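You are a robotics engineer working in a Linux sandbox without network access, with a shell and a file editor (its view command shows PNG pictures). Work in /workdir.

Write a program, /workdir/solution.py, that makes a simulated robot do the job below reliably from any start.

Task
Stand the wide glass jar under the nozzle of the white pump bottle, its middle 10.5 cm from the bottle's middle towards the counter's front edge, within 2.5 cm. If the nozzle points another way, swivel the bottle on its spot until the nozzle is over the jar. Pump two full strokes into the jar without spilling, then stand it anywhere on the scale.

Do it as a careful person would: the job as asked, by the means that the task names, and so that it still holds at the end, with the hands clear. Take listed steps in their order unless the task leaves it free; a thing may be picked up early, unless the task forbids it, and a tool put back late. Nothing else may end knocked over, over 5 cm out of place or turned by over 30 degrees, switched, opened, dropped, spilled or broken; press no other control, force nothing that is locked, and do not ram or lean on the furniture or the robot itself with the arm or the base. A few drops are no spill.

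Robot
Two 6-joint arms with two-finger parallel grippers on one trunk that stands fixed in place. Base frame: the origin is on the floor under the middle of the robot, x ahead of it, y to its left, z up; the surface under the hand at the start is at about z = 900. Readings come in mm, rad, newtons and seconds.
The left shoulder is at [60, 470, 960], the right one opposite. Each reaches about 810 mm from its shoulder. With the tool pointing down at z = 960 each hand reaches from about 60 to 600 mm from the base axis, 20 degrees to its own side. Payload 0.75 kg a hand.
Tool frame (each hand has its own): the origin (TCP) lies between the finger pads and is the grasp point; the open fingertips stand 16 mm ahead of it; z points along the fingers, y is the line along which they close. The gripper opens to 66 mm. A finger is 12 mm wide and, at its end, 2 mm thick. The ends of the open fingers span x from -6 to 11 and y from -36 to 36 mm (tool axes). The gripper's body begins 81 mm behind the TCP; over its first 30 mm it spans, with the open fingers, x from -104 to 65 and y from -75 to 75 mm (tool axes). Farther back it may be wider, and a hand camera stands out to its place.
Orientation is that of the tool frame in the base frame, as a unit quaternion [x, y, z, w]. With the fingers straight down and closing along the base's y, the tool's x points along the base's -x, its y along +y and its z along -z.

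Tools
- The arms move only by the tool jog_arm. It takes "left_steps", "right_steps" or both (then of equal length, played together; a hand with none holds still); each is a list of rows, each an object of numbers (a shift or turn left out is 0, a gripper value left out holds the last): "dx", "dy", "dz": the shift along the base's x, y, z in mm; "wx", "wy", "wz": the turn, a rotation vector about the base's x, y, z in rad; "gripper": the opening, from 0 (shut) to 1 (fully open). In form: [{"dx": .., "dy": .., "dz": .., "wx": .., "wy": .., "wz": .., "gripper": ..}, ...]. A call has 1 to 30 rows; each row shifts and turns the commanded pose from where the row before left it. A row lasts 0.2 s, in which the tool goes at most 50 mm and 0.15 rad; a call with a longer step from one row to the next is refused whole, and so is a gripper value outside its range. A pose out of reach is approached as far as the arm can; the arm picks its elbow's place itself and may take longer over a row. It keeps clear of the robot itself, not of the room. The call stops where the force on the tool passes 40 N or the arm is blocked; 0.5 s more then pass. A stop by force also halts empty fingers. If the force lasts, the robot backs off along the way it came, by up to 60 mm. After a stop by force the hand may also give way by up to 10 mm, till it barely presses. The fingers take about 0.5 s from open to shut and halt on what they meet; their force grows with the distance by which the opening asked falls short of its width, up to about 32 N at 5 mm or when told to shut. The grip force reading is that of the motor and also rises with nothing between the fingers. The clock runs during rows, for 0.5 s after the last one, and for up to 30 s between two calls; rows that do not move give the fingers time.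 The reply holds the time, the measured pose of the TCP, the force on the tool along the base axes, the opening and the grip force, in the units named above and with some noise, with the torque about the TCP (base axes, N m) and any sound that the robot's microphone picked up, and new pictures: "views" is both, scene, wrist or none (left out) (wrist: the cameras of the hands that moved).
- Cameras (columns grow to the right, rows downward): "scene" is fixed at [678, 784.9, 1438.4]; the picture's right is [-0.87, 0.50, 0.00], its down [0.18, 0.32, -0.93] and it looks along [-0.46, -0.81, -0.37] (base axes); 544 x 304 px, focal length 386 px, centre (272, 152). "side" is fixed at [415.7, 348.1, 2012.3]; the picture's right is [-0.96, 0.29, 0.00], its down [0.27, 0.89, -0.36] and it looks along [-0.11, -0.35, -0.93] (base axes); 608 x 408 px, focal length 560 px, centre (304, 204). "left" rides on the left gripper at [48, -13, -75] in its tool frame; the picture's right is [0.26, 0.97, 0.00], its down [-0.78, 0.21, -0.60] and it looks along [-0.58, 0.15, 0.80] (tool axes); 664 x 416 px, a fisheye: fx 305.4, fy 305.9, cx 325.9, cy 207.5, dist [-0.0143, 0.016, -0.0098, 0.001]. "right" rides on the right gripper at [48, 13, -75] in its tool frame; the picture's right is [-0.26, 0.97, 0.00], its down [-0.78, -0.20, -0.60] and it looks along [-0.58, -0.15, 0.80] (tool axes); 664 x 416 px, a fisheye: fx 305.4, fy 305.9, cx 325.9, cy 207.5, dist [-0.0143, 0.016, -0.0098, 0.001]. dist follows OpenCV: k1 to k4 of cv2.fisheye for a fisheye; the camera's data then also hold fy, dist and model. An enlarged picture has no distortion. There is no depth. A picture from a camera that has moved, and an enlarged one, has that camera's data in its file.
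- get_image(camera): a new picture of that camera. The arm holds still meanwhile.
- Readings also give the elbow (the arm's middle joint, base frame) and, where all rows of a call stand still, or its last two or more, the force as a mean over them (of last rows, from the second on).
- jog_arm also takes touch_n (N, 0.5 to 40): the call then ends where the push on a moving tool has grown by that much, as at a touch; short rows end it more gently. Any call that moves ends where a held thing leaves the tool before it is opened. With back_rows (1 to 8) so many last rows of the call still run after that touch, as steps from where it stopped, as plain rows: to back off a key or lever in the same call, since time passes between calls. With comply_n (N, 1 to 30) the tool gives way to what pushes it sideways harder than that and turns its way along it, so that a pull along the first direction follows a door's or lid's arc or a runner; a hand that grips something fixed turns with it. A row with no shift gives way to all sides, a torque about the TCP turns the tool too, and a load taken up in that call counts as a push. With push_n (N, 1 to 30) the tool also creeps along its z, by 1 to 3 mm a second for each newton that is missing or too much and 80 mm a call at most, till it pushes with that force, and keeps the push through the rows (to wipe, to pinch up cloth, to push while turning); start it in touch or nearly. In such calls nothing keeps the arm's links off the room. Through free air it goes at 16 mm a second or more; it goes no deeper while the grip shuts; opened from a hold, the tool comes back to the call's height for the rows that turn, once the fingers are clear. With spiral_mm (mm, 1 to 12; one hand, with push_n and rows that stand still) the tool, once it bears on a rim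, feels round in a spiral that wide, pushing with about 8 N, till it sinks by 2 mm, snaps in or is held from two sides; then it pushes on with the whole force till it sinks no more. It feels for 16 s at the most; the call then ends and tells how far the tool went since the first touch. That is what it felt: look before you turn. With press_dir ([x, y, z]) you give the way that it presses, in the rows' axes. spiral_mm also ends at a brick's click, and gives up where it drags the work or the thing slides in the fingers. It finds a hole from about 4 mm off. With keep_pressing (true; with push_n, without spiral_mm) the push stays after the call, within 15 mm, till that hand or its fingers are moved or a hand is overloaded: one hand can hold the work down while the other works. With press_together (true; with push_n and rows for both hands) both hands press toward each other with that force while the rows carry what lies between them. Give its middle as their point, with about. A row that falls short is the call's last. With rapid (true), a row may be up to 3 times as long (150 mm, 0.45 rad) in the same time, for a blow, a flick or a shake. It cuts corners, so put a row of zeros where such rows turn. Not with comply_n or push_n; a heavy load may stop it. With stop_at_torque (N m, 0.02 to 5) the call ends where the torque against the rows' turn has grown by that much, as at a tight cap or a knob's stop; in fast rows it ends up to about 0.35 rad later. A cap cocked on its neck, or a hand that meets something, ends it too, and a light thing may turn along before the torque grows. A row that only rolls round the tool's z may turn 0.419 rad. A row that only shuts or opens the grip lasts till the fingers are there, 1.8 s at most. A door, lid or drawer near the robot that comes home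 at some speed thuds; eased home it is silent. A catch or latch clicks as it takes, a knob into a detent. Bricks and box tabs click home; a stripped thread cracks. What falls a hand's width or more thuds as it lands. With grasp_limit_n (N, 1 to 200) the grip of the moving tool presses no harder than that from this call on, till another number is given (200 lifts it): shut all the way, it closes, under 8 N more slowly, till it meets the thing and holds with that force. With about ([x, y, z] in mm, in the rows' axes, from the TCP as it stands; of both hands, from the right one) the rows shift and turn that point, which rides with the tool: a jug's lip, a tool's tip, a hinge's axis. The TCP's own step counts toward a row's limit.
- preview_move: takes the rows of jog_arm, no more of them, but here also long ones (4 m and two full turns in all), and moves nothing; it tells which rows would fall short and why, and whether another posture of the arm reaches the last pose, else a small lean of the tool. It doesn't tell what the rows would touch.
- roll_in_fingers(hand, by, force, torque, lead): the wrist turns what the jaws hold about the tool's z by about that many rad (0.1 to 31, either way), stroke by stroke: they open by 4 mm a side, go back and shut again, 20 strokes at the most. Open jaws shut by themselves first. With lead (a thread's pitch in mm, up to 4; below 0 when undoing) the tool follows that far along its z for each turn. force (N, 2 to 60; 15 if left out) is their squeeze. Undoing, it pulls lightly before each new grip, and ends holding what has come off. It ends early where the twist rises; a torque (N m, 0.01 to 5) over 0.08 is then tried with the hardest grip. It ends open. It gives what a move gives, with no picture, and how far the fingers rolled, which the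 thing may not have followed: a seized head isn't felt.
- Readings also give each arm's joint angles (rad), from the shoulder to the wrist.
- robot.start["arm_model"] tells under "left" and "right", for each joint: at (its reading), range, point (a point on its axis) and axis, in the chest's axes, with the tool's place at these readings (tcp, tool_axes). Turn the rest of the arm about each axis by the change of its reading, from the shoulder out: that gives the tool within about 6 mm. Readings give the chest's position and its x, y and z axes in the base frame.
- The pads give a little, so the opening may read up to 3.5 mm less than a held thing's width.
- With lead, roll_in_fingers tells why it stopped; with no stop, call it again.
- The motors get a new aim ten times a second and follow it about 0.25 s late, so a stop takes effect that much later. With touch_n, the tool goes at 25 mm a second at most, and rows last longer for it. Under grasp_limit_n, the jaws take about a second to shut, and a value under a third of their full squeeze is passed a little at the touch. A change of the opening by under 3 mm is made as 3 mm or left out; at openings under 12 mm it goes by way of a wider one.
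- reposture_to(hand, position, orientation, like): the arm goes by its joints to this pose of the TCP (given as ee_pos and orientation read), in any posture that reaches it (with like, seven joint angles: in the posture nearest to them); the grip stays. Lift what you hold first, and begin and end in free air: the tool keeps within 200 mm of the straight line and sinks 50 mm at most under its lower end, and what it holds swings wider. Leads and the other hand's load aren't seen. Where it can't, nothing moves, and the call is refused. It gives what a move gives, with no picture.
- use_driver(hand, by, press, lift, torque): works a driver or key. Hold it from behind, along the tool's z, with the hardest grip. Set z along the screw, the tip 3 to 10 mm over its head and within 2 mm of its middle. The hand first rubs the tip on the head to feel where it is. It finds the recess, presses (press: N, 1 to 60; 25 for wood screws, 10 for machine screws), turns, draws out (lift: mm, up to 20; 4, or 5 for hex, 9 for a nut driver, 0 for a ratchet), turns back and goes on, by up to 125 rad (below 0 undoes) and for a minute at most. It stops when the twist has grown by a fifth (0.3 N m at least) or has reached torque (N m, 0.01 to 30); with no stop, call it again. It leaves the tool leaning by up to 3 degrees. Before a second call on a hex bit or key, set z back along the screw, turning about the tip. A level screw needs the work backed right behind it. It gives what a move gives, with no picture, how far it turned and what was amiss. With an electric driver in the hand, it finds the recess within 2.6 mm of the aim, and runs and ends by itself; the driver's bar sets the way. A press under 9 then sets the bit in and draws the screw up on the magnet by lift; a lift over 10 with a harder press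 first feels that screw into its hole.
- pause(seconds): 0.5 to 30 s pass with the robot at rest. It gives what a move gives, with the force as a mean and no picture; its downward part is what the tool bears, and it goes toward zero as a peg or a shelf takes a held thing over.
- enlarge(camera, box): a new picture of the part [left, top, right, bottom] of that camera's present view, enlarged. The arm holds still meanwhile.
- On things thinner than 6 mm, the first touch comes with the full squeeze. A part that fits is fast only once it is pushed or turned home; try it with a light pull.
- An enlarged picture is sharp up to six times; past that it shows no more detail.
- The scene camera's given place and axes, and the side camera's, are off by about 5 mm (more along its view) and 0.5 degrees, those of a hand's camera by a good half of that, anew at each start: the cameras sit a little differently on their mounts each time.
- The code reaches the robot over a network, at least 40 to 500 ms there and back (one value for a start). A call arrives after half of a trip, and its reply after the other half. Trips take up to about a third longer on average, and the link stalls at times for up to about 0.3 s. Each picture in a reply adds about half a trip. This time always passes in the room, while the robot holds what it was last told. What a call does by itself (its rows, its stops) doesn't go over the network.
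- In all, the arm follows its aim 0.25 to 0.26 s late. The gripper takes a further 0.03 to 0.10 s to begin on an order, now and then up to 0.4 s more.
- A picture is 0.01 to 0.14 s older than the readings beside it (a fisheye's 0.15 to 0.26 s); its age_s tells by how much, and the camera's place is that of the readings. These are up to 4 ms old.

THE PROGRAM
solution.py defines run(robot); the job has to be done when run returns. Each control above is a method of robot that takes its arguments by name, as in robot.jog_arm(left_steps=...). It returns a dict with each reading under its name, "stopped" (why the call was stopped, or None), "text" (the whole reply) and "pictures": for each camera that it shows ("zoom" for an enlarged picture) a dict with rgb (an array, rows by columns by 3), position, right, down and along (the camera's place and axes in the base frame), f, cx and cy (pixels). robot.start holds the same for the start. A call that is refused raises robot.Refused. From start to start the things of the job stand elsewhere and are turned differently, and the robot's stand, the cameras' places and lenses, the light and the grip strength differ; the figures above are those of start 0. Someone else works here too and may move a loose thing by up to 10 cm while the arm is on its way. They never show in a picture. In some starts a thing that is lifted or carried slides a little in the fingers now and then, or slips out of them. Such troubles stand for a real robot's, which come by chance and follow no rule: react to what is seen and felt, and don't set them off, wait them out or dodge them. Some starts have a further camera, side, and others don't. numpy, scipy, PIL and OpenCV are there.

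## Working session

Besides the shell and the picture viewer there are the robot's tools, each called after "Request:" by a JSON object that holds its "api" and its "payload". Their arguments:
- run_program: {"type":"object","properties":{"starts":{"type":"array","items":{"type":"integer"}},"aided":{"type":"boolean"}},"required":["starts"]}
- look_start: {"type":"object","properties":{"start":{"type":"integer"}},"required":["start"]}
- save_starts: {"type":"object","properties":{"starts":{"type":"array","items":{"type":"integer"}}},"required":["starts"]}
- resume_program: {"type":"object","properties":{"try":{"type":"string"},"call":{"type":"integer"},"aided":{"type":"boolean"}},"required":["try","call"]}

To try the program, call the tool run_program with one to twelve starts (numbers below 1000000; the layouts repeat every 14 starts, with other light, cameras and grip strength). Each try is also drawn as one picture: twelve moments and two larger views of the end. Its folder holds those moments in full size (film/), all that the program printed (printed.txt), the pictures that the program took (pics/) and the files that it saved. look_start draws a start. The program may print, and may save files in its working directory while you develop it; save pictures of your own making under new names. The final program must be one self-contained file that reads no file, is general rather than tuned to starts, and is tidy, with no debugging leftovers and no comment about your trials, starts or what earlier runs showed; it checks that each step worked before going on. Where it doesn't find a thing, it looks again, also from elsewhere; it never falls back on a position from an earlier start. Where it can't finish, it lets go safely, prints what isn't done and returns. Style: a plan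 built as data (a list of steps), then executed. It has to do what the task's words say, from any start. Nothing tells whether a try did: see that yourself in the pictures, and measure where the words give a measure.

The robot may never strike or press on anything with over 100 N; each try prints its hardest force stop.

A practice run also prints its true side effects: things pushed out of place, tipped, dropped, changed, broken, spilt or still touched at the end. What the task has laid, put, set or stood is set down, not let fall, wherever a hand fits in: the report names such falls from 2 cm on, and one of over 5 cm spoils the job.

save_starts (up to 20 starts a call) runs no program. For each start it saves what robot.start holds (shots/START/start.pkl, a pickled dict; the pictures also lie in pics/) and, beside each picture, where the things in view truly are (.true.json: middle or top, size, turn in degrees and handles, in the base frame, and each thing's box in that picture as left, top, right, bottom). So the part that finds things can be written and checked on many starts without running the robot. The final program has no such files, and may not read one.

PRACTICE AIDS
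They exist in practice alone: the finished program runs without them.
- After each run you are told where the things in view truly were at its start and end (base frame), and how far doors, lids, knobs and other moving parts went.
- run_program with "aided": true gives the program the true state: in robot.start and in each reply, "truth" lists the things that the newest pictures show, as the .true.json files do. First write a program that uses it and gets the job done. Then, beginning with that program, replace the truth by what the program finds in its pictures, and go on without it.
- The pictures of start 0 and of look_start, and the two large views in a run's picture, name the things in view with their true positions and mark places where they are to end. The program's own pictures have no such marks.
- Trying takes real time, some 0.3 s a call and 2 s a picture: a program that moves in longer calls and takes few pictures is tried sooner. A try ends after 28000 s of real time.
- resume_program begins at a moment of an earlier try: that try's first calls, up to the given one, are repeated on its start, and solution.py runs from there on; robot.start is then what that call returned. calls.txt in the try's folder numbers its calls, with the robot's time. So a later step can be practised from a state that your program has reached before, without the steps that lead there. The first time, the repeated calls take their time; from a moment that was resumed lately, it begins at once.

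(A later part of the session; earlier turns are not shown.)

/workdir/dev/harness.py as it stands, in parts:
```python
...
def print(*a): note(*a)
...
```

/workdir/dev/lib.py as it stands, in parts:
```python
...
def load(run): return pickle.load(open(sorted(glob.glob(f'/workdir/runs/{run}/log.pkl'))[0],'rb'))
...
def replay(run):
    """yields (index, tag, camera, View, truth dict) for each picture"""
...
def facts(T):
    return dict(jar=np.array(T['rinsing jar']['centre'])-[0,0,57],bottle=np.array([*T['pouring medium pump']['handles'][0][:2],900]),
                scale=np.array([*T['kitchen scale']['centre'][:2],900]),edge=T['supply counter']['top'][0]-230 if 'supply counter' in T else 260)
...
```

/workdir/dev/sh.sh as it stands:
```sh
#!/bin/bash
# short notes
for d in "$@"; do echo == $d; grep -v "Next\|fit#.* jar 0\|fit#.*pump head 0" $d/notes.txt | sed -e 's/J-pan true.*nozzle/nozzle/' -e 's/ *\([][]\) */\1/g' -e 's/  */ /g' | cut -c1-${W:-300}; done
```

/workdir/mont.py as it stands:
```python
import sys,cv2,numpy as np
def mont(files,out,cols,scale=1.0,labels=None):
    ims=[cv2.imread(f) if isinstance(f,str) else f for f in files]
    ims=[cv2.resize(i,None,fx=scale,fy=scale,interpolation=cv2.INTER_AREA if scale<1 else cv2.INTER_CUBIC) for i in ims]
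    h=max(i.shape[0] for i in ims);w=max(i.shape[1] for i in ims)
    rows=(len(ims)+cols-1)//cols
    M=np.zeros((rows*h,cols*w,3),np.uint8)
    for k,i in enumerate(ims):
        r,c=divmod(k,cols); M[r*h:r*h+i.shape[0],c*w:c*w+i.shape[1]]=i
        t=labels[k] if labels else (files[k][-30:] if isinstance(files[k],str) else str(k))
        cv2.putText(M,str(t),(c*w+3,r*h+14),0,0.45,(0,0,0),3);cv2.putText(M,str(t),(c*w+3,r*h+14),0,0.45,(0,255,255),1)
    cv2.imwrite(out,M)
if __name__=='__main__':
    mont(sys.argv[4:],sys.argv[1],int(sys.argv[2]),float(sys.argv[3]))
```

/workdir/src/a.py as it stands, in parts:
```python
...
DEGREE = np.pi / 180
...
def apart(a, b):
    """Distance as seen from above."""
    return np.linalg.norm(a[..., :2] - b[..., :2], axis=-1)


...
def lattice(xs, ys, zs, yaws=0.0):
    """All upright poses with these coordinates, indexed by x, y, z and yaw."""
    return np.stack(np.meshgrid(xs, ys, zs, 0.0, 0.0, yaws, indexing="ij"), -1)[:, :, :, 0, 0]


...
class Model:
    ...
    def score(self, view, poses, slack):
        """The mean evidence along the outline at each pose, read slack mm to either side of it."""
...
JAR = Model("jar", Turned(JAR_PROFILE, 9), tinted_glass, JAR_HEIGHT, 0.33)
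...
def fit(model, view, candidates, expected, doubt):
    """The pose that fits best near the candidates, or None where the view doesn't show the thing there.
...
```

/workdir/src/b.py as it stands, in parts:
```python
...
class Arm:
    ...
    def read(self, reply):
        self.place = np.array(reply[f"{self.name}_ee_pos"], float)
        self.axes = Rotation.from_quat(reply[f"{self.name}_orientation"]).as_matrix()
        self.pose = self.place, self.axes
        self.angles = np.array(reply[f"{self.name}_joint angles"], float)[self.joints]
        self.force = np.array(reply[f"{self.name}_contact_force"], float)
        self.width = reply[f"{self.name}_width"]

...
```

```bash
cd /workdir; for d in runs/019_*; do echo == $d; grep -B4 -A2 "trouble" $d/notes.txt | sed -e 's/J-pan true.*nozzle/nozzle/' -e 's/  */ /g' | cut -c1-190; done
```

```text
== runs/019_start32
 survey#39 jar [440. 30. 900.] tilt 0 bottle [552. 35.] J-B true [-112. -5.] seen [-112. -6.3] nozzle 180/180 front 181 [4, 4, 3] 
CANT 8 right 1 w 5.0 tilt 4 miss [ 5.8 -7.3] pred [11.9 2.2] dl [ 2.4 -5.6] sc 0.34
 fit#42 jar 0.46 err [ 5.8 11.7 7.7] lean [ 1.8 -2. ] moved [10. 17.7 7.7]
 fit#44 jar None
trouble the jar is not where it was
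 survey#53 jar [459. -44. 900.] tilt 0 bottle [552. 35.] J-B true [-93. -79.] seen [-92.6 -82.8] nozzle 183/180 front 181 [4, 4, 3] 
 fit#56 jar 0.44 err [1.6 4.4 9.4] lean [ 0.2 -3.4] moved [ 5.5 12.6 9.4]
 fit#58 jar 0.46 err [6.2 3.3 2.4] lean [ 0.6 -4.8] moved [ 4.6 -1. -7. ]
 fit#61 jar None
trouble the jar is not where it was
 survey#70 jar [459. -44. 900.] tilt 0 bottle [552. 35.] J-B true [-93. -79.] seen [-92.8 -81.6] nozzle 180/180 front 181 [4, 4, 3] 
 fit#73 jar 0.49 err [1.5 3.6 9.8] lean [ 0.8 -3. ] moved [ 5.7 10.7 9.8]
--
 down 11/6 11/6 12/5 12/5 13/5 13/5 12/5 12/5 z [3.6 2.8 3.2] [429. 39. 903.] 5 w 5.5
 survey#190 jar [427. 44. 900.] tilt 0 bottle [552. 35.] J-B true [-125. 9.] seen [-125. 7.3] nozzle 180/180 front 181 [4, 4, 3] 
CANT 17 right 1 w 5.5 tilt 5 miss [-7.1 7.1] pred [nan nan] dl None sc 0.00
 fit#193 jar 0.48 err [19.2 21.3 -2.3] lean [-4.8 1.9] moved [23.4 27.6 -2.3]
trouble the jar is not where it was
 survey#202 jar [427. 44. 900.] tilt 0 bottle [552. 35.] J-B true [-125. 9.] seen [-124.7 7.3] nozzle 183/180 front 181 [4, 4, 3] 
 fit#205 jar 0.49 err [ 5.6 -4.2 2.1] lean [-1.8 0. ] moved [9.5 2.2 2.1]
== runs/019_start33
 survey#7 jar [ 293. -170. 900.] tilt 0 bottle [522. 19.] J-B true [-229. -189.] seen [-231.5 -190.7] nozzle 180/180 front 180 [4, 4, 3] 
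 fit#10 jar 0.53 err [ 0.6 8.1 10.8] lean [ 3.2 -1.8] moved [ 1.1 4. 10.8]
 fit#12 jar None
trouble the jar is not where it was
 survey#21 jar [ 360. -128. 900.] tilt 0 bottle [522. 19.] J-B true [-162. -147.] seen [-164. -148.5] nozzle 177/180 front 180 [4, 4, 3] 
 fit#24 jar 0.48 err [ 6.4 5.8 10.8] lean [ 5.3 -0. ] moved [ 6.4 1.5 10.8]
== runs/019_start38
 survey#38 jar [409. 41. 900.] tilt 0 bottle [517. 45.] J-B true [-108. -4.] seen [-109. -3.7] nozzle 180/180 front 180 [4, 4, 3] 
CANT 8 right 1 w 3.6 tilt 3 miss [ 8.8 -5.5] pred [11. 0.8] dl [-0.1 -3.2] sc 0.34
 fit#41 jar 0.51 err [ 1.6 -1. -13. ] lean [-2.9 -0.2] moved [ -0.5 6.6 -13. ]
 fit#43 jar None
trouble the jar is not where it was
 survey#52 jar [319. 57. 900.] tilt 0 bottle [517. 45.] J-B true [-198. 12.] seen [-199.8 13. ] nozzle 180/180 front 180 [4, 4, 3] 
 fit#55 jar 0.53 err [ 6.9 -0.2 -0.9] lean [-3. 2.2] moved [ 5.6 6.2 -0.9]
```

```bash
cd /workdir; python3 - <<'E'
import glob,re,numpy as np
S=[[],[],[]]
for f in sorted(glob.glob('runs/01[3-9]_*/notes.txt')):
    k=0
    for l in open(f):
        m=re.match(r'\s+fit#\d+ jar (\S+)',l)
        if m:
            if k<3: S[k].append(0 if m.group(1)=='None' else float(m.group(1)))
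            k+=1
        else: k=0
for s in S: s=np.sort(s); print(len(s),s[:25],np.median(s))
E
cat dev/t14.py; cat dev/lib.py | head -60
```

```text
87 [0.   0.   0.41 0.41 0.42 0.43 0.44 0.44 0.44 0.44 0.44 0.44 0.45 0.45
 0.45 0.45 0.46 0.46 0.46 0.46 0.46 0.46 0.46 0.47 0.47] 0.49
84 [0.   0.   0.   0.   0.   0.35 0.36 0.36 0.36 0.37 0.38 0.38 0.38 0.38
 0.38 0.38 0.39 0.39 0.39 0.39 0.4  0.4  0.4  0.4  0.4 ] 0.42
79 [0.   0.   0.34 0.34 0.35 0.36 0.36 0.36 0.36 0.37 0.37 0.37 0.37 0.37
 0.37 0.37 0.37 0.37 0.37 0.37 0.38 0.38 0.38 0.38 0.38] 0.4
from lib import *
# close-up looks with fit overlay: args run, indices (as in notes: fit#n)
run=sys.argv[1]; sel=[int(x)-1 for x in sys.argv[2].split(',')]; ims=[];lab=[]
for i,tag,c,v,T in replay(run):
    if i in sel:
        J=facts(T)['jar']; e=np.r_[J,0,0,0]; st=np.arange(-15,16,5)
        en=JAR.enough; JAR.enough=0; p=fit(JAR,v,lattice(st,st,st)+e,e,[50,50,12,5*DEGREE,5*DEGREE,0]); JAR.enough=en
        im=bgr(v.picture).copy(); raw=im.copy(); drawfit(im,v,JAR,p); ims+=[raw,im]; lab+=[f'#{i+1}',f'{JAR.score(v,p,1):.2f} {p[:3]-J} {np.degrees(p[3:5])}']
mont(ims,'v/a.png',4,0.62,lab)
import sys,os,glob,pickle,json,time
sys.path.insert(0,'/workdir'); sys.path.insert(0,'/workdir/dev')
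for _f in os.environ.get('SRC','a,s,b').split(','): exec(open(f'/workdir/src/{_f}.py').read())
from mont import mont
np.set_printoptions(suppress=True,precision=1,linewidth=220)
def load(run): return pickle.load(open(sorted(glob.glob(f'/workdir/runs/{run}/log.pkl'))[0],'rb'))
def bgr(p): return np.ascontiguousarray(p['rgb'][:,:,::-1])
def drawfit(im,v,M,pose,col=(0,255,0)):
    P,N,W=M.outline(v,np.array(pose,float)[None])
    for u in v.pixels(P[0][W[0]>0]):
        if np.all(np.abs(u)<5000): cv2.circle(im,(int(round(u[0])),int(round(u[1]))),1,col,-1)
def replay(run):
    """yields (index, tag, camera, View, truth dict) for each picture"""
    L=load(run); T={}; S=L[0][2]; st={}
    class Fake: start=S
    arms={n:Arm(Fake,n,s) for n,s in(('left',1),('right',-1))}
    for i,(tag,k,r) in enumerate(L):
        for t in r.get('truth') or []: T[t['name']]=t
        if 'left_ee_pos' in r and r.get('left_ee_pos') is not None:
            for a in arms.values(): a.read(r)
        for c,p in (r.get('pictures') or {}).items():
            if c in arms:
                class F2:
                    def get_image(camera): return {'pictures':{camera:p}}
                arms[c].robot=F2; v=arms[c].view()
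            else: v=View(c,p)
            yield i,tag.split(':')[0],c,v,dict(T)
def facts(T):
    return dict(jar=np.array(T['rinsing jar']['centre'])-[0,0,57],bottle=np.array([*T['pouring medium pump']['handles'][0][:2],900]),
                scale=np.array([*T['kitchen scale']['centre'][:2],900]),edge=T['supply counter']['top'][0]-230 if 'supply counter' in T else 260)
def surveys(run):
    """groups of views by survey tag"""
    out=[]; cur={}; fixed={}; last=None
    for i,tag,c,v,T in replay(run):
        if tag=='start':
            if c in('side','scene'): fixed[c]=v
            continue
        if tag not in('first','placed','pumped','final'): continue
        if cur and (tag!=last or c in cur): out.append((last,cur,F)); cur={}
        cur[c]=v; last=tag; F=facts(T)
    if cur: out.append((last,cur,F))
    if 'side' not in out[0][1]: out[0][1].update(fixed)
    return out
```

```bash
cd /workdir; cat > dev/t15.py <<'E'
from lib import *
import re
# for every 'jar None' in the notes: best score near the truth and near the previous belief
JAR.enough=0
for run in sys.argv[1:]:
    lines=open(f'/workdir/runs/{run}/notes.txt').read().split('\n')
    sel={int(m.group(1))-1 for l in lines for m in [re.match(r'\s+fit#(\d+) jar None',l)] if m}
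    if not sel: continue
    hist=[]
    for i,tag,c,v,T in replay(run):
        J=facts(T)['jar']; 
        if tag=='survey': B=J
        if i in sel:
            st=np.linspace(-20,20,13); out=[]
            for P in (J,B):
                e=np.r_[P,0,0,0]; p=fit(JAR,v,lattice(st,st,np.arange(-16,17,4))+e,e,[15,15,12,3*DEGREE,3*DEGREE,0]); out.append(f'{JAR.score(v,p,1):.2f} {(p-e)[:3]}')
            print(run,i+1,'moved',apart(J,B).round(),'at truth',out[0],'at belief',out[1])
E
cd dev; python3 t15.py $(cd ../runs; ls -d 01[3-79]_*); cd ..; python3 dev/t14.py 019_start32 58,61,193
```

```text
014_start28 197 moved 0.0 at truth 0.31 [11.7 11.5 24.5] at belief 0.31 [11.7 11.5 24.5]
014_start28 224 moved 0.0 at truth 0.36 [10.5 12.8 19.1] at belief 0.36 [10.5 12.8 19.1]
014_start28 260 moved 0.0 at truth 0.31 [ 9.  10.3 11. ] at belief 0.31 [ 9.  10.3 11. ]
014_start28 280 moved 0.0 at truth 0.00 [0. 0. 0.] at belief 0.00 [0. 0. 0.]
014_start28 358 moved 0.0 at truth 0.00 [0. 0. 0.] at belief 0.00 [0. 0. 0.]
019_start32 44 moved 76.0 at truth 0.43 [9.8 4.2 0.8] at belief 0.24 [ -2.  -18.8  18.2]
019_start32 61 moved 0.0 at truth 0.37 [8.8 2.8 8.7] at belief 0.37 [8.8 2.8 8.7]
019_start33 12 moved 79.0 at truth 0.45 [5.8 2.7 7.3] at belief 0.24 [11.8 -6.1 10.1]
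019_start38 43 moved 91.0 at truth 0.42 [ 1.1 -1.6 -8.2] at belief 0.17 [-9.7 -4.8  8. ]
```

View /workdir/v/a.png

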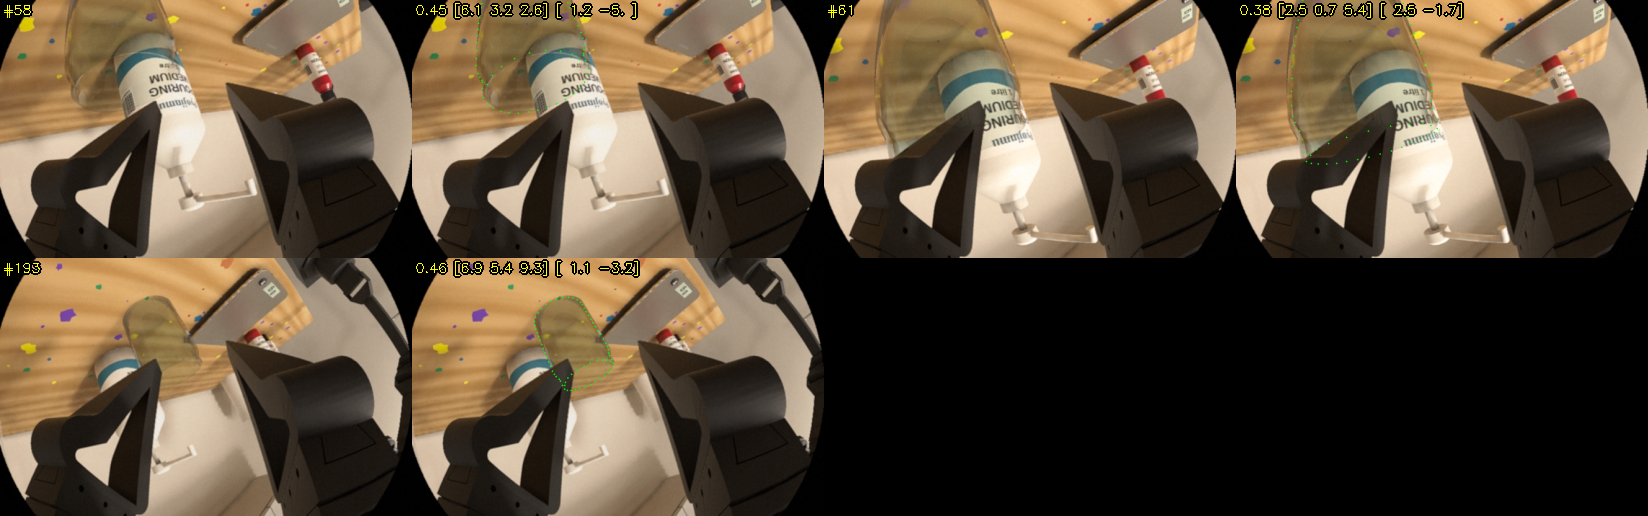

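```bash
cd /workdir; W=210 dev/sh.sh runs/017_start32 runs/017_start33 | grep -v "confirm\|down\|stroke"; python3 - <<'E'
import pickle,numpy as np
from scipy.spatial.transform import Rotation
np.set_printoptions(suppress=True,precision=1,linewidth=200)
for run in ('017_start32','017_start33'):
    L=pickle.load(open(f'/workdir/runs/{run}/log.pkl','rb'))
    for i,(t,k,x) in enumerate(L):
        if t.startswith(('turn','away')) and 'jog' in t:
            h='left' if 'left_steps' in k else 'right'
            if not 20<x[h+'_width']<40: continue
            p=np.array(x[h+'_ee_pos']); A=Rotation.from_quat(x[h+'_orientation']).as_matrix(); sh=np.array([60,470 if h=='left' else -470,960])
            P=[q for q in x.get('truth') or [] if q['name']=='pouring medium pump']; B=[q for q in x.get('truth') or [] if q['name']=='pouring medium bottle']
            print(run,i,t[:4],h,p,'head %.0f'%np.degrees(np.arctan2(A[1,2],A[0,2])),'str %.0f'%np.linalg.norm(p-200*A[:,2]-sh),np.degrees(x[h+'_joint angles']),'F',np.array(x[h+'_contact_force']),P and P[0]['handles'][0],B and (B[0]['centre'],B[0]['tilt']),'OUT' if 'out of reach' in x['text'] else '')
E
```

```text
== runs/017_start32
 survey#7 jar[325. -120. 900.]tilt 0 bottle[552. 35.]J-B true[-227. -155.]seen[-227.2 -159.1]nozzle 183/180 front 181[4, 4, 3]
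 survey#32 jar[325. -120. 900.]tilt 0 bottle[543. 40.]J-B true[-218. -160.]seen[-217.9 -163.9]nozzle 228/230 front 181[4, 4, 3]
 survey#55 jar[325. -120. 900.]tilt 0 bottle[543. 42.]J-B true[-218. -162.]seen[-218. -166.3]nozzle 279/280 front 181[4, 4, 3]
NOW THE JOB
 survey#59 jar[325. -120. 900.]tilt 0 bottle[543. 42.]J-B true[-218. -162.]seen[-218.1 -166.5]nozzle 279/280 front 181[4, 4, 3]
 took right 1 45 w 5.7[323. -119. 901.]1 hand-jar[-29. 16.1 120.6]
 survey#89 jar[434. 58. 900.]tilt 0 bottle[543. 42.]J-B true[-109. 16.]seen[-108.9 14.1]nozzle 279/280 front 181[4, 4, 3]
 took left -1 45 w 5.0[432. 55. 902.]3 hand-jar[-30.7 -18.6 121.8]
 survey#116 jar[429. 27. 900.]tilt 0 bottle[543. 42.]J-B true[-114. -15.]seen[-114.1 -16.4]nozzle 279/280 front 181[4, 4, 3]
 took left -1 45 w 5.9[426. 28. 902.]2 hand-jar[-29.9 -19.3 119.5]
 survey#142 jar[433. 25. 900.]tilt 0 bottle[543. 42.]J-B true[-110. -17.]seen[-109. -18.1]nozzle 279/280 front 181[4, 4, 3]
 took left -1 45 w 5.7[431. 25. 902.]2 hand-jar[-30.1 -18.8 120.7]
 survey#168 jar[434. 26. 900.]tilt 0 bottle[543. 42.]J-B true[-109. -16.]seen[-109. -16.9]nozzle 279/280 front 181[4, 4, 3]
 took left -1 45 w 3.8[431. 22. 901.]0 hand-jar[-29.4 -17.6 122.2]
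 survey#194 jar[433. 43. 900.]tilt 0 bottle[543. 42.]J-B true[-110. 1.]seen[-110.5 -0.7]nozzle 276/280 front 181[4, 4, 3]
 survey#217 jar[433. 43. 900.]tilt 0 bottle[538. 45.]J-B true[-105. -2.]seen[-105.9 -3.3]nozzle 228/230 front 181[4, 4, 3]
 survey#239 jar[433. 43. 900.]tilt 0 bottle[533. 56.]J-B true[-100. -13.]seen[-100.4 -14.7]nozzle 189/190 front 181[4, 4, 3]
 took left -1 45 w 3.8[430. 40. 901.]1 hand-jar[-28.6 -17.3 121.7]
 survey#265 jar[427. 48. 900.]tilt 0 bottle[533. 56.]J-B true[-106. -8.]seen[-106.6 -9.6]nozzle 192/190 front 181[4, 4, 3]
 survey#322 jar[427. 48. 900.]tilt 0 bottle[532. 57.]J-B true[-105. -9.]seen[-105.4 -11.3]nozzle 189/187 front 181[4, 4, 3]
 took left -1 45 w 4.4[422. 46. 901.]1 hand-jar[-30.5 -15.1 123.4]
 survey#351 jar[376. 241. 918.]tilt 0 bottle[532. 57.]J-B true[-156. 184.]seen[-156.2 184.3]nozzle 189/187 front 181[4, 4, 3]
The job is done.
== runs/017_start33
 survey#7 jar[293. -170. 900.]tilt 0 bottle[522. 19.]J-B true[-229. -189.]seen[-231.6 -190.5]nozzle 180/180 front 180[4, 4, 3]
 survey#30 jar[293. -170. 900.]tilt 0 bottle[529. 13.]J-B true[-236. -183.]seen[-238.1 -184.3]nozzle 132/133 front 180[4, 4, 3]
 survey#53 jar[293. -170. 900.]tilt 0 bottle[536. 7.]J-B true[-243. -177.]seen[-245.6 -178.5]nozzle 84/83 front 180[4, 4, 3]
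NOW THE JOB
 survey#57 jar[293. -170. 900.]tilt 0 bottle[536. 7.]J-B true[-243. -177.]seen[-245.7 -178.9]nozzle 84/83 front 180[4, 4, 3]
 took right 1 45 w 6.3[290. -169. 902.]2 hand-jar[-29. 18. 120.6]
 survey#86 jar[434. 19. 900.]tilt 0 bottle[536. 7.]J-B true[-102. 12.]seen[-102.1 11.9]nozzle 84/83 front 180[4, 4, 3]
That did not work: the right arm can't reach that pose.
 survey#108 jar[431. 19. 900.]tilt 0 bottle[520. 11.]J-B true[-89. 8.]seen[-89.5 6.8]nozzle 126/124 front 180[4, 4, 3]
 took left -1 45 w 5.0[430. 22. 901.]0 hand-jar[-28. -20.9 111.9]
 survey#136 jar[409. -4. 900.]tilt 0 bottle[520. 11.]J-B true[-111. -15.]seen[-112. -16.3]nozzle 126/124 front 180[4, 4, 3]
 took left -1 45 w 5.7[405. 0. 902.]2 hand-jar[-28.7 -21.4 108.]
 survey#165 jar[412. -5. 900.]tilt 0 bottle[520. 11.]J-B true[-108. -16.]seen[-108.6 -15.9]nozzle 126/124 front 180[4, 4, 3]
 took left -1 45 w 6.1[410. -2. 901.]0 hand-jar[-27.8 -20.8 110.3]
 survey#192 jar[407. -5. 900.]tilt 0 bottle[520. 11.]J-B true[-113. -16.]seen[-113.6 -17.4]nozzle 126/124 front 180[4, 4, 3]
 took left -1 45 w 5.2[406. -4. 901.]0 hand-jar[-28.8 -18.9 111.9]
 survey#221 jar[410. 1. 900.]tilt 0 bottle[520. 11.]J-B true[-110. -10.]seen[-110.6 -10.9]nozzle 126/124 front 180[4, 4, 3]
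 took left -1 45 w 5.5[408. 2. 902.]2 hand-jar[-30.3 -20.2 110.8]
 survey#246 jar[409. -1. 900.]tilt 0 bottle[520. 11.]J-B true[-111. -12.]seen[-111.6 -12.8]nozzle 126/124 front 180[4, 4, 3]
 took left -1 45 w 4.6[408. -1. 901.]1 hand-jar[-31. -17.9 113.8]
 survey#271 jar[407. 7. 900.]tilt 0 bottle[520. 11.]J-B true[-113. -4.]seen[-112.6 -4.4]nozzle 126/124 front 180[4, 4, 3]
That did not work: the right arm can't reach that pose.
 survey#293 jar[407. 7. 900.]tilt 0 bottle[507. 15.]J-B true[-100. -8.]seen[-101.3 -8.8]nozzle 174/173 front 180[4, 4, 3]
 survey#352 jar[407. 7. 900.]tilt 0 bottle[507. 15.]J-B true[-100. -8.]seen[-100. -8.7]nozzle 174/177 front 180[4, 4, 3]
 took left -1 40 w 5.5[405. 10. 902.]2 hand-jar[-29.5 -22.5 110.]
 survey#383 jar[358. 198. 918.]tilt 0 bottle[507. 15.]J-B true[-149. 183.]seen[-150.4 185.2]nozzle 174/177 front 180[4, 4, 3]
The job is done.
017_start32 15 away left [ 545.    38.  1085.5] head -73 str 547 [ 30.9  31.    0.   61.9  56.9  46.7 -68. ] F [12.9 -7.7  1.7] [545.0, 39.0, 1126.0] ([545.0, 39.0, 991.0], 0) 
017_start32 16 away left [ 544.    37.2 1086. ] head -65 str 533 [ 33.4  27.4   0.   67.7  52.5  36.9 -60.3] F [ 21.7 -10.8   4.6] [543.0, 37.0, 1127.0] ([543.0, 39.0, 992.0], 1) 
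017_start32 17 away left [ 542.4   36.1 1086.3] head -57 str 521 [ 36.2  24.6   0.   72.5  46.2  27.1 -51.3] F [ 18.6 -11.7   3.5] [541.0, 36.0, 1127.0] ([541.0, 38.0, 992.0], 1) 
017_start32 18 away left [ 543.5   38.  1086.2] head -48 str 516 [ 39.2  23.2   0.   74.4  24.8  20.3 -26.7] F [13.6 -9.3  1.6] [542.0, 38.0, 1126.0] ([542.0, 39.0, 991.0], 0) 
017_start32 19 away left [ 546.1   35.8 1086.3] head -40 str 516 [42.4 23.4  0.  74.4 -6.4 17.4  7.2] F [-16.8  16.6   0.9] [546.0, 36.0, 1127.0] ([545.0, 38.0, 992.0], 1) 
017_start32 20 away left [ 545.9   35.9 1085.6] head -32 str 519 [ 45.7  24.2   0.   73.1 -35.4  22.5  39.7] F [-15.3  17.9  -0.7] [546.0, 37.0, 1126.0] ([545.0, 38.0, 991.0], 0) 
017_start32 21 away left [ 544.8   37.7 1084.6] head -24 str 526 [ 48.4  25.7   0.   70.7 -47.9  30.7  55. ] F [-14.6  16.8  -0.3] [544.0, 39.0, 1126.0] ([544.0, 39.0, 991.0], 0) 
017_start32 22 away left [ 544.8   37.7 1084.7] head -23 str 527 [ 48.5  25.7   0.   70.6 -48.   30.9  55.1] F [  7.7 -14.2   5.2] [544.0, 39.0, 1126.0] ([544.0, 39.0, 991.0], 0) 
017_start32 38 away left [ 545.2   39.7 1086. ] head -74 str 550 [ 30.5  31.5   0.   60.6  56.2  48.5 -66.7] F [ 2.4 -1.1  6.3] [545.0, 39.0, 1126.0] ([545.0, 39.0, 991.0], 0) 
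017_start32 39 away left [ 543.5   38.5 1086.3] head -67 str 536 [ 32.9  27.7   0.   66.8  52.9  38.9 -60.4] F [ 21.4 -10.7   4.4] [543.0, 37.0, 1126.0] ([543.0, 37.0, 991.0], 0) 
017_start32 40 away left [ 542.9   36.7 1086.8] head -58 str 525 [ 36.   25.    0.   71.   43.2  29.  -47.5] F [ 19.5 -12.5   4. ] [543.0, 35.0, 1126.0] ([543.0, 36.0, 991.0], 0) 
017_start32 41 away left [ 544.2   38.8 1086.6] head -50 str 516 [ 38.6  23.3   0.   74.2  29.4  21.  -31.3] F [ 19.3 -13.    2.9] [544.0, 38.0, 1126.0] ([544.0, 38.0, 991.0], 0) 
017_start32 42 away left [ 544.8   38.1 1087. ] head -41 str 517 [41.9 23.   0.  74.3 -2.  18.8  3.2] F [-16.8  16.4  -5.9] [545.0, 37.0, 1126.0] ([545.0, 38.0, 991.0], 0) 
017_start32 43 away left [ 545.8   38.7 1086.3] head -33 str 519 [ 44.9  23.8   0.   73.2 -29.3  22.3  33.7] F [-16.   17.4  -4.9] [547.0, 39.0, 1126.0] ([547.0, 40.0, 991.0], 0) 
017_start32 44 away left [ 545.5   39.7 1085.2] head -24 str 525 [ 47.9  25.3   0.   71.  -46.   29.8  53.9] F [-14.5  17.7  -4.7] [547.0, 40.0, 1126.0] ([547.0, 40.0, 991.0], 0) 
017_start32 45 away left [ 545.6   40.  1085.2] head -25 str 525 [ 47.8  25.3   0.   70.9 -45.5  29.9  53.4] F [ 2.3 -8.3  0.3] [547.0, 40.0, 1126.0] ([547.0, 40.0, 991.0], 0) 
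017_start32 200 turn left [ 541.5   41.6 1083.9] head -24 str 522 [ 48.2  24.7   0.   71.9 -46.7  30.5  54.5] F [-5.3  7.3  1.6] [543.0, 43.0, 1126.0] ([543.0, 43.0, 991.0], 0) 
017_start32 201 turn left [ 542.8   41.9 1085.4] head -32 str 515 [ 45.1  23.    0.   74.6 -31.3  22.2  37.1] F [ 17.  -20.1   2.7] [543.0, 43.0, 1126.0] ([543.0, 43.0, 991.0], 0) 
017_start32 202 turn left [ 539.2   41.2 1086.9] head -40 str 510 [42.4 21.7  0.  76.4 -6.1 18.   7.6] F [ 14.5 -15.7   2.1] [538.0, 42.0, 1127.0] ([540.0, 42.0, 992.0], 1) 
017_start32 203 turn left [ 542.4   39.6 1086.7] head -49 str 516 [ 39.   23.    0.   74.3  25.1  21.3 -27.3] F [-14.    6.7  -1.8] [541.0, 40.0, 1126.0] ([542.0, 40.0, 991.0], 0) 
017_start32 204 turn left [ 540.5   40.7 1086.8] head -57 str 519 [ 36.   23.8   0.   73.1  44.2  27.7 -50.2] F [-15.8   6.   -0.8] [539.0, 41.0, 1127.0] ([541.0, 41.0, 992.0], 1) 
017_start32 205 turn left [ 540.3   40.9 1086.2] head -66 str 532 [ 33.2  26.5   0.   68.4  51.5  37.7 -60.2] F [-11.5   4.    2.5] [540.0, 42.0, 1126.0] ([540.0, 42.0, 991.0], 0) 
017_start32 206 turn left [ 540.5   41.5 1086.1] head -73 str 544 [ 30.9  29.8   0.   63.4  56.4  46.8 -67.8] F [-18.6   8.9   1.5] [540.0, 42.0, 1126.0] ([540.0, 42.0, 991.0], 0) 
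017_start32 207 turn left [ 540.1   41.6 1086.3] head -74 str 544 [ 30.8  29.9   0.   63.2  56.5  47.2 -68.1] F [ 6.3 -7.3  7.3] [540.0, 43.0, 1126.0] ([540.0, 42.0, 991.0], 0) 
017_start32 223 turn left [ 538.    43.3 1083.6] head -28 str 516 [ 47.   23.1   0.   74.2 -40.4  26.9  46.6] F [-2.2  0.7  4.7] [538.0, 46.0, 1126.0] ([538.0, 46.0, 991.0], 0) 
017_start32 224 turn left [ 538.    42.9 1085.6] head -37 str 510 [ 43.7  21.7   0.   76.4 -18.2  19.5  21.5] F [ 17.  -20.8   2. ] [537.0, 45.0, 1126.0] ([537.0, 45.0, 991.0], 0) 
017_start32 225 turn left [ 537.    42.4 1086. ] head -46 str 510 [ 40.2  21.6   0.   76.4  15.9  19.5 -17.1] F [-17.9  10.2  -3.6] [535.0, 44.0, 1126.0] ([535.0, 44.0, 991.0], 0) 
017_start32 226 turn left [ 539.4   43.8 1086. ] head -56 str 516 [ 36.3  23.    0.   74.2  41.5  26.7 -47.3] F [-16.4   9.1  -0.3] [538.0, 46.0, 1126.0] ([538.0, 46.0, 991.0], 0) 
017_start32 227 turn left [ 539.5   44.3 1085.9] head -64 str 528 [ 33.4  25.6   0.   69.8  50.4  36.6 -59.5] F [-18.9  10.4  -0.2] [538.0, 47.0, 1126.0] ([538.0, 47.0, 991.0], 0) 
017_start32 228 turn left [ 537.2   43.3 1086.1] head -74 str 543 [ 30.9  29.3   0.   63.7  55.3  47.6 -67.4] F [-15.5   8.    1.6] [536.0, 47.0, 1126.0] ([536.0, 47.0, 991.0], 0) 
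017_start32 229 turn left [ 537.1   43.4 1086.2] head -74 str 544 [ 30.8  29.3   0.   63.6  55.4  47.7 -67.4] F [10.2 -7.4  7. ] [536.0, 47.0, 1126.0] ([536.0, 46.0, 991.0], 0) 
017_start33 13 away right [ 527.3   16.4 1091.3] head 79 str 570 [ 35.3  37.6   0.   50.7  57.   49.6 -65.1] F [-4.4 -2.6  1.9] [524.0, 18.0, 1126.0] ([524.0, 18.0, 991.0], 0) 
017_start33 14 away right [ 526.7   14.6 1091.4] head 71 str 554 [ 37.4  32.9   0.   58.8  53.5  39.3 -60. ] F [24.5 14.7  3.1] [523.0, 17.0, 1126.0] ([523.0, 17.0, 991.0], 0) 
017_start33 15 away right [ 525.6   17.9 1091.4] head 63 str 544 [ 40.2  30.1   0.   63.6  46.7  29.6 -51. ] F [21.6 15.1  1.8] [522.0, 20.0, 1126.0] ([522.0, 20.0, 991.0], 0) 
017_start33 16 away right [ 525.6   18.7 1091.4] head 54 str 535 [ 43.4  28.3   0.   66.9  29.9  20.6 -31.6] F [21.9 18.2  1. ] [522.0, 20.0, 1126.0] ([522.0, 20.0, 991.0], 0) 
017_start33 17 away right [ 526.1   16.1 1091. ] head 46 str 533 [46.3 27.5  0.  68.1 -0.7 17.7  1.7] F [19.2 19.6  1.2] [525.0, 16.0, 1126.0] ([525.0, 16.0, 991.0], 0) 
017_start33 18 away right [ 525.9   16.7 1088.5] head 37 str 535 [ 49.5  28.3   0.   67.1 -31.8  21.4  35.7] F [-10.2 -15.5  -3.7] [527.0, 14.0, 1126.0] ([527.0, 14.0, 991.0], 0) 
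017_start33 19 away right [ 527.2   16.8 1085.9] head 29 str 543 [ 52.2  30.5   0.   63.6 -46.   29.7  52.3] F [-14.9 -21.9  -6.8] [529.0, 14.0, 1126.0] ([529.0, 13.0, 991.0], 0) 
017_start33 20 away right [ 527.4   17.  1086.2] head 29 str 544 [ 52.2  30.6   0.   63.4 -45.8  29.8  52.1] F [-1.2  1.6 -3.8] [529.0, 14.0, 1126.0] ([529.0, 13.0, 991.0], 0) 
017_start33 36 away right [ 534.5   12.2 1091.6] head 78 str 572 [ 34.6  38.1   0.   49.8  56.7  49.5 -64.7] F [-16.2 -10.4  -0.7] [531.0, 13.0, 1126.0] ([531.0, 13.0, 991.0], 0) 
017_start33 37 away right [ 535.9   11.  1091.6] head 70 str 556 [ 36.7  33.6   0.   57.9  53.9  38.9 -60.6] F [24.  15.9  3.1] [532.0, 13.0, 1126.0] ([532.0, 13.0, 991.0], 0) 
017_start33 38 away right [ 534.9   12.7 1091.4] head 62 str 546 [ 39.6  30.7   0.   62.7  45.4  29.3 -49.8] F [22.3 14.4  1.8] [531.0, 14.0, 1126.0] ([531.0, 14.0, 991.0], 0) 
017_start33 39 away right [ 533.3   14.2 1091.8] head 54 str 538 [ 42.6  28.8   0.   65.8  29.6  21.4 -31.1] F [19.7 14.7  1.8] [530.0, 15.0, 1126.0] ([530.0, 15.0, 991.0], 0) 
017_start33 40 away right [ 532.    14.3 1091.2] head 45 str 535 [45.9 28.1  0.  67.2 -1.3 17.8  2.5] F [19.7 19.3  2.2] [530.0, 14.0, 1126.0] ([530.0, 14.0, 991.0], 0) 
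017_start33 41 away right [ 535.5   12.7 1088.7] head 37 str 538 [ 48.7  29.1   0.   65.8 -31.6  21.5  35.3] F [-12.  -16.7  -3.9] [536.0, 11.0, 1126.0] ([536.0, 10.0, 991.0], 0) 
017_start33 42 away right [ 534.6   11.4 1086.1] head 28 str 544 [ 51.5  30.7   0.   63.3 -46.4  29.7  52.5] F [-15.8 -21.5  -6.7] [536.0, 8.0, 1126.0] ([536.0, 8.0, 991.0], 0) 
017_start33 43 away right [ 534.6   11.1 1086.4] head 28 str 545 [ 51.5  30.8   0.   63.1 -46.1  30.   52. ] F [-3.3 -2.7 -4.7] [536.0, 8.0, 1126.0] ([536.0, 7.0, 991.0], 0) 
017_start33 92 turn right [ 529.1    7.4 1083. ] head 27 str 536 [ 52.3  29.5   0.   66.7 -53.8  29.4  60.9] F [1.1 1.9 6.5] [536.0, 6.0, 1126.0] ([536.0, 6.0, 991.0], 0) 
017_start33 93 turn right [ 529.2    6.9 1087.5] head 35 str 528 [ 49.3  27.3   0.   69.7 -40.2  20.5  45.1] F [14.9 20.   1.7] [534.0, 6.0, 1126.0] ([534.0, 6.0, 991.0], 0) 
017_start33 94 turn right [ 529.2    6.1 1090.8] head 43 str 525 [ 46.3  26.1   0.   71.1 -10.9  15.1  12.5] F [10.7 15.9  4.6] [531.0, 8.0, 1126.0] ([531.0, 8.0, 991.0], 0) 
017_start33 95 turn right [ 531.8    5.4 1091. ] head 51 str 526 [ 42.9  26.6   0.   70.6  28.8  16.4 -30.7] F [-13.6 -10.4   1.3] [530.0, 10.0, 1126.0] ([530.0, 10.0, 991.0], 0) 
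017_start33 96 turn right [ 529.5    6.6 1090.5] head 60 str 532 [ 40.1  27.9   0.   68.4  49.   24.5 -53.7] F [-13.2  -9.1   4.7] [526.0, 12.0, 1126.0] ([526.0, 12.0, 991.0], 0) 
017_start33 97 turn right [ 527.7    8.2 1090.4] head 68 str 543 [ 37.5  30.6   0.   63.7  56.3  34.7 -62.8] F [-13.6  -8.3   8.4] [524.0, 12.0, 1126.0] ([524.0, 12.0, 991.0], 0) 
017_start33 98 turn right [ 524.1   10.7 1090.8] head 77 str 558 [ 35.3  34.5   0.   57.2  60.5  45.6 -69.1] F [-14.5  -4.5  10.5] [520.0, 13.0, 1126.0] ([520.0, 13.0, 991.0], 0) 
017_start33 99 turn right [ 524.1   10.9 1091. ] head 77 str 558 [ 35.3  34.6   0.   57.   60.4  45.7 -69. ] F [10.8  9.8 14.6] [520.0, 13.0, 1126.0] ([520.0, 13.0, 991.0], 0) 
017_start33 277 turn right [ 511.8   11.6 1083.5] head 28 str 531 [ 53.7  27.8   0.   68.7 -52.3  29.9  60.4] F [-4.4 -9.   1.4] [519.0, 10.0, 1126.0] ([519.0, 10.0, 991.0], 0) 
017_start33 278 turn right [ 512.1   10.4 1088.3] head 36 str 523 [ 50.7  25.5   0.   71.9 -39.3  21.1  45.5] F [12.4 19.2  0.3] [518.0, 11.0, 1126.0] ([518.0, 11.0, 991.0], 0) 
017_start33 279 turn right [ 512.    10.3 1091.6] head 45 str 519 [ 47.6  24.4   0.   73.4 -10.9  15.1  13.2] F [12.5 16.   3.7] [515.0, 13.0, 1126.0] ([516.0, 13.0, 991.0], 0) 
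017_start33 280 turn right [ 512.3   11.4 1092.4] head 53 str 522 [ 44.5  24.9   0.   72.2  25.2  17.7 -26.5] F [-13.1  -8.8   0.5] [512.0, 17.0, 1126.0] ([513.0, 17.0, 991.0], 0) 
017_start33 281 turn right [ 510.4   12.7 1091.7] head 61 str 528 [ 41.6  26.3   0.   69.9  46.1  25.6 -50.6] F [-12.1  -5.6   4.5] [508.0, 19.0, 1126.0] ([508.0, 19.0, 991.0], 0) 
017_start33 282 turn right [ 511.5   11.4 1091.4] head 69 str 538 [ 38.6  28.8   0.   65.8  54.9  35.2 -61.9] F [-16.2  -9.3   8.3] [508.0, 17.0, 1126.0] ([508.0, 17.0, 991.0], 0) 
017_start33 283 turn right [ 511.3   10.7 1091.6] head 78 str 552 [ 36.1  32.4   0.   60.   59.6  45.3 -68.7] F [-16.4  -9.7  10. ] [507.0, 16.0, 1126.0] ([507.0, 16.0, 991.0], 0) 
017_start33 284 turn right [ 511.3   10.9 1091.9] head 78 str 552 [ 36.1  32.4   0.   59.8  59.4  45.4 -68.5] F [12.   7.9 15.6] [507.0, 16.0, 1126.0] ([507.0, 16.0, 991.0], 0) 
```

```bash
cd /workdir; python3 - <<'E'
import pickle,numpy as np
from scipy.spatial.transform import Rotation
np.set_printoptions(suppress=True,precision=1,linewidth=200)
L=pickle.load(open(f'/workdir/runs/017_start33/log.pkl','rb'))
for i in list(range(99,104))+list(range(284,289)):
    t,k,x=L[i]; h='right'
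    if 'right_ee_pos' in x: print(i,t,np.array(x[h+'_ee_pos']),np.degrees(x[h+'_joint angles']),x['text'][:300].replace('\n',' | ') if 'out of reach' in x['text'] else '')
m=L[0][2]['arm_model']['right']; print(np.degrees(m['range']))
E
```

```text
99 turn:jog_arm [ 524.1   10.9 1091. ] [ 35.3  34.6   0.   57.   60.4  45.7 -69. ] 
100 turn:jog_arm [ 523.7   11.  1091.7] [ 35.3  34.5   0.   57.1  60.9  45.8 -69.3] time: 177.9 | left_ee_pos: [258.4, 217.8, 1265.9] | left_orientation: [0.426, 0.876, -0.094, 0.203] | left_contact_force: [0.5, 0.0, -0.5] | left_mean force: [-0.01, 0.1, -0.11] | left_ft_torque: [0.01, 0.0, -0.01] | left_width: 65.9 | left_finger_force: 0.0 | left_joint angles: [0.911, -0.216, 0.0, 1.143, -0.01, 1
101 turn:reposture_to [ 524.3   11.4 1087.2] [ 35.3  34.9   0.   57.1  60.7  45.8 -69.3] 
102 survey:jog_arm [ 299.7 -201.9 1268.9] [ 48.5  -4.4   0.   56.3  -0.6 102.3   0. ] 
103 survey:jog_arm [ 298.6 -202.6 1271. ] [ 48.4  -4.4   0.   55.9  -0.3 102.5   0. ] 
284 turn:jog_arm [ 511.3   10.9 1091.9] [ 36.1  32.4   0.   59.8  59.4  45.4 -68.5] 
285 turn:jog_arm [ 510.6   11.4 1092.6] [ 36.1  32.4   0.   59.9  59.7  45.5 -68.7] time: 457.7 | left_ee_pos: [280.3, 224.8, 1264.8] | left_orientation: [0.398, 0.893, -0.083, 0.193] | left_contact_force: [-1.5, 1.4, -1.3] | left_mean force: [-1.3, 1.41, -1.57] | left_ft_torque: [-0.06, -0.01, 0.01] | left_width: 65.9 | left_finger_force: 0.0 | left_joint angles: [0.843, -0.168, 0.0, 1.089, -0.00
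286 turn:reposture_to [ 511.6   11.4 1087.9] [ 36.1  32.7   0.   59.9  59.5  45.5 -68.8] 
287 survey:jog_arm [ 290.2 -199.3 1268.2] [ 49.6  -5.2   0.   57.3  -0.1 102.3  -0.2] 
288 survey:jog_arm [ 289.1 -200.9 1269.8] [ 49.9  -5.2   0.   56.9  -0.5 102.8  -0.1] 
[[-175.  175.]
 [-104.   70.]
 [   0.    0.]
 [   2.  178.]
 [-175.  175.]
 [-105.  126.]
 [-175.  175.]]
```

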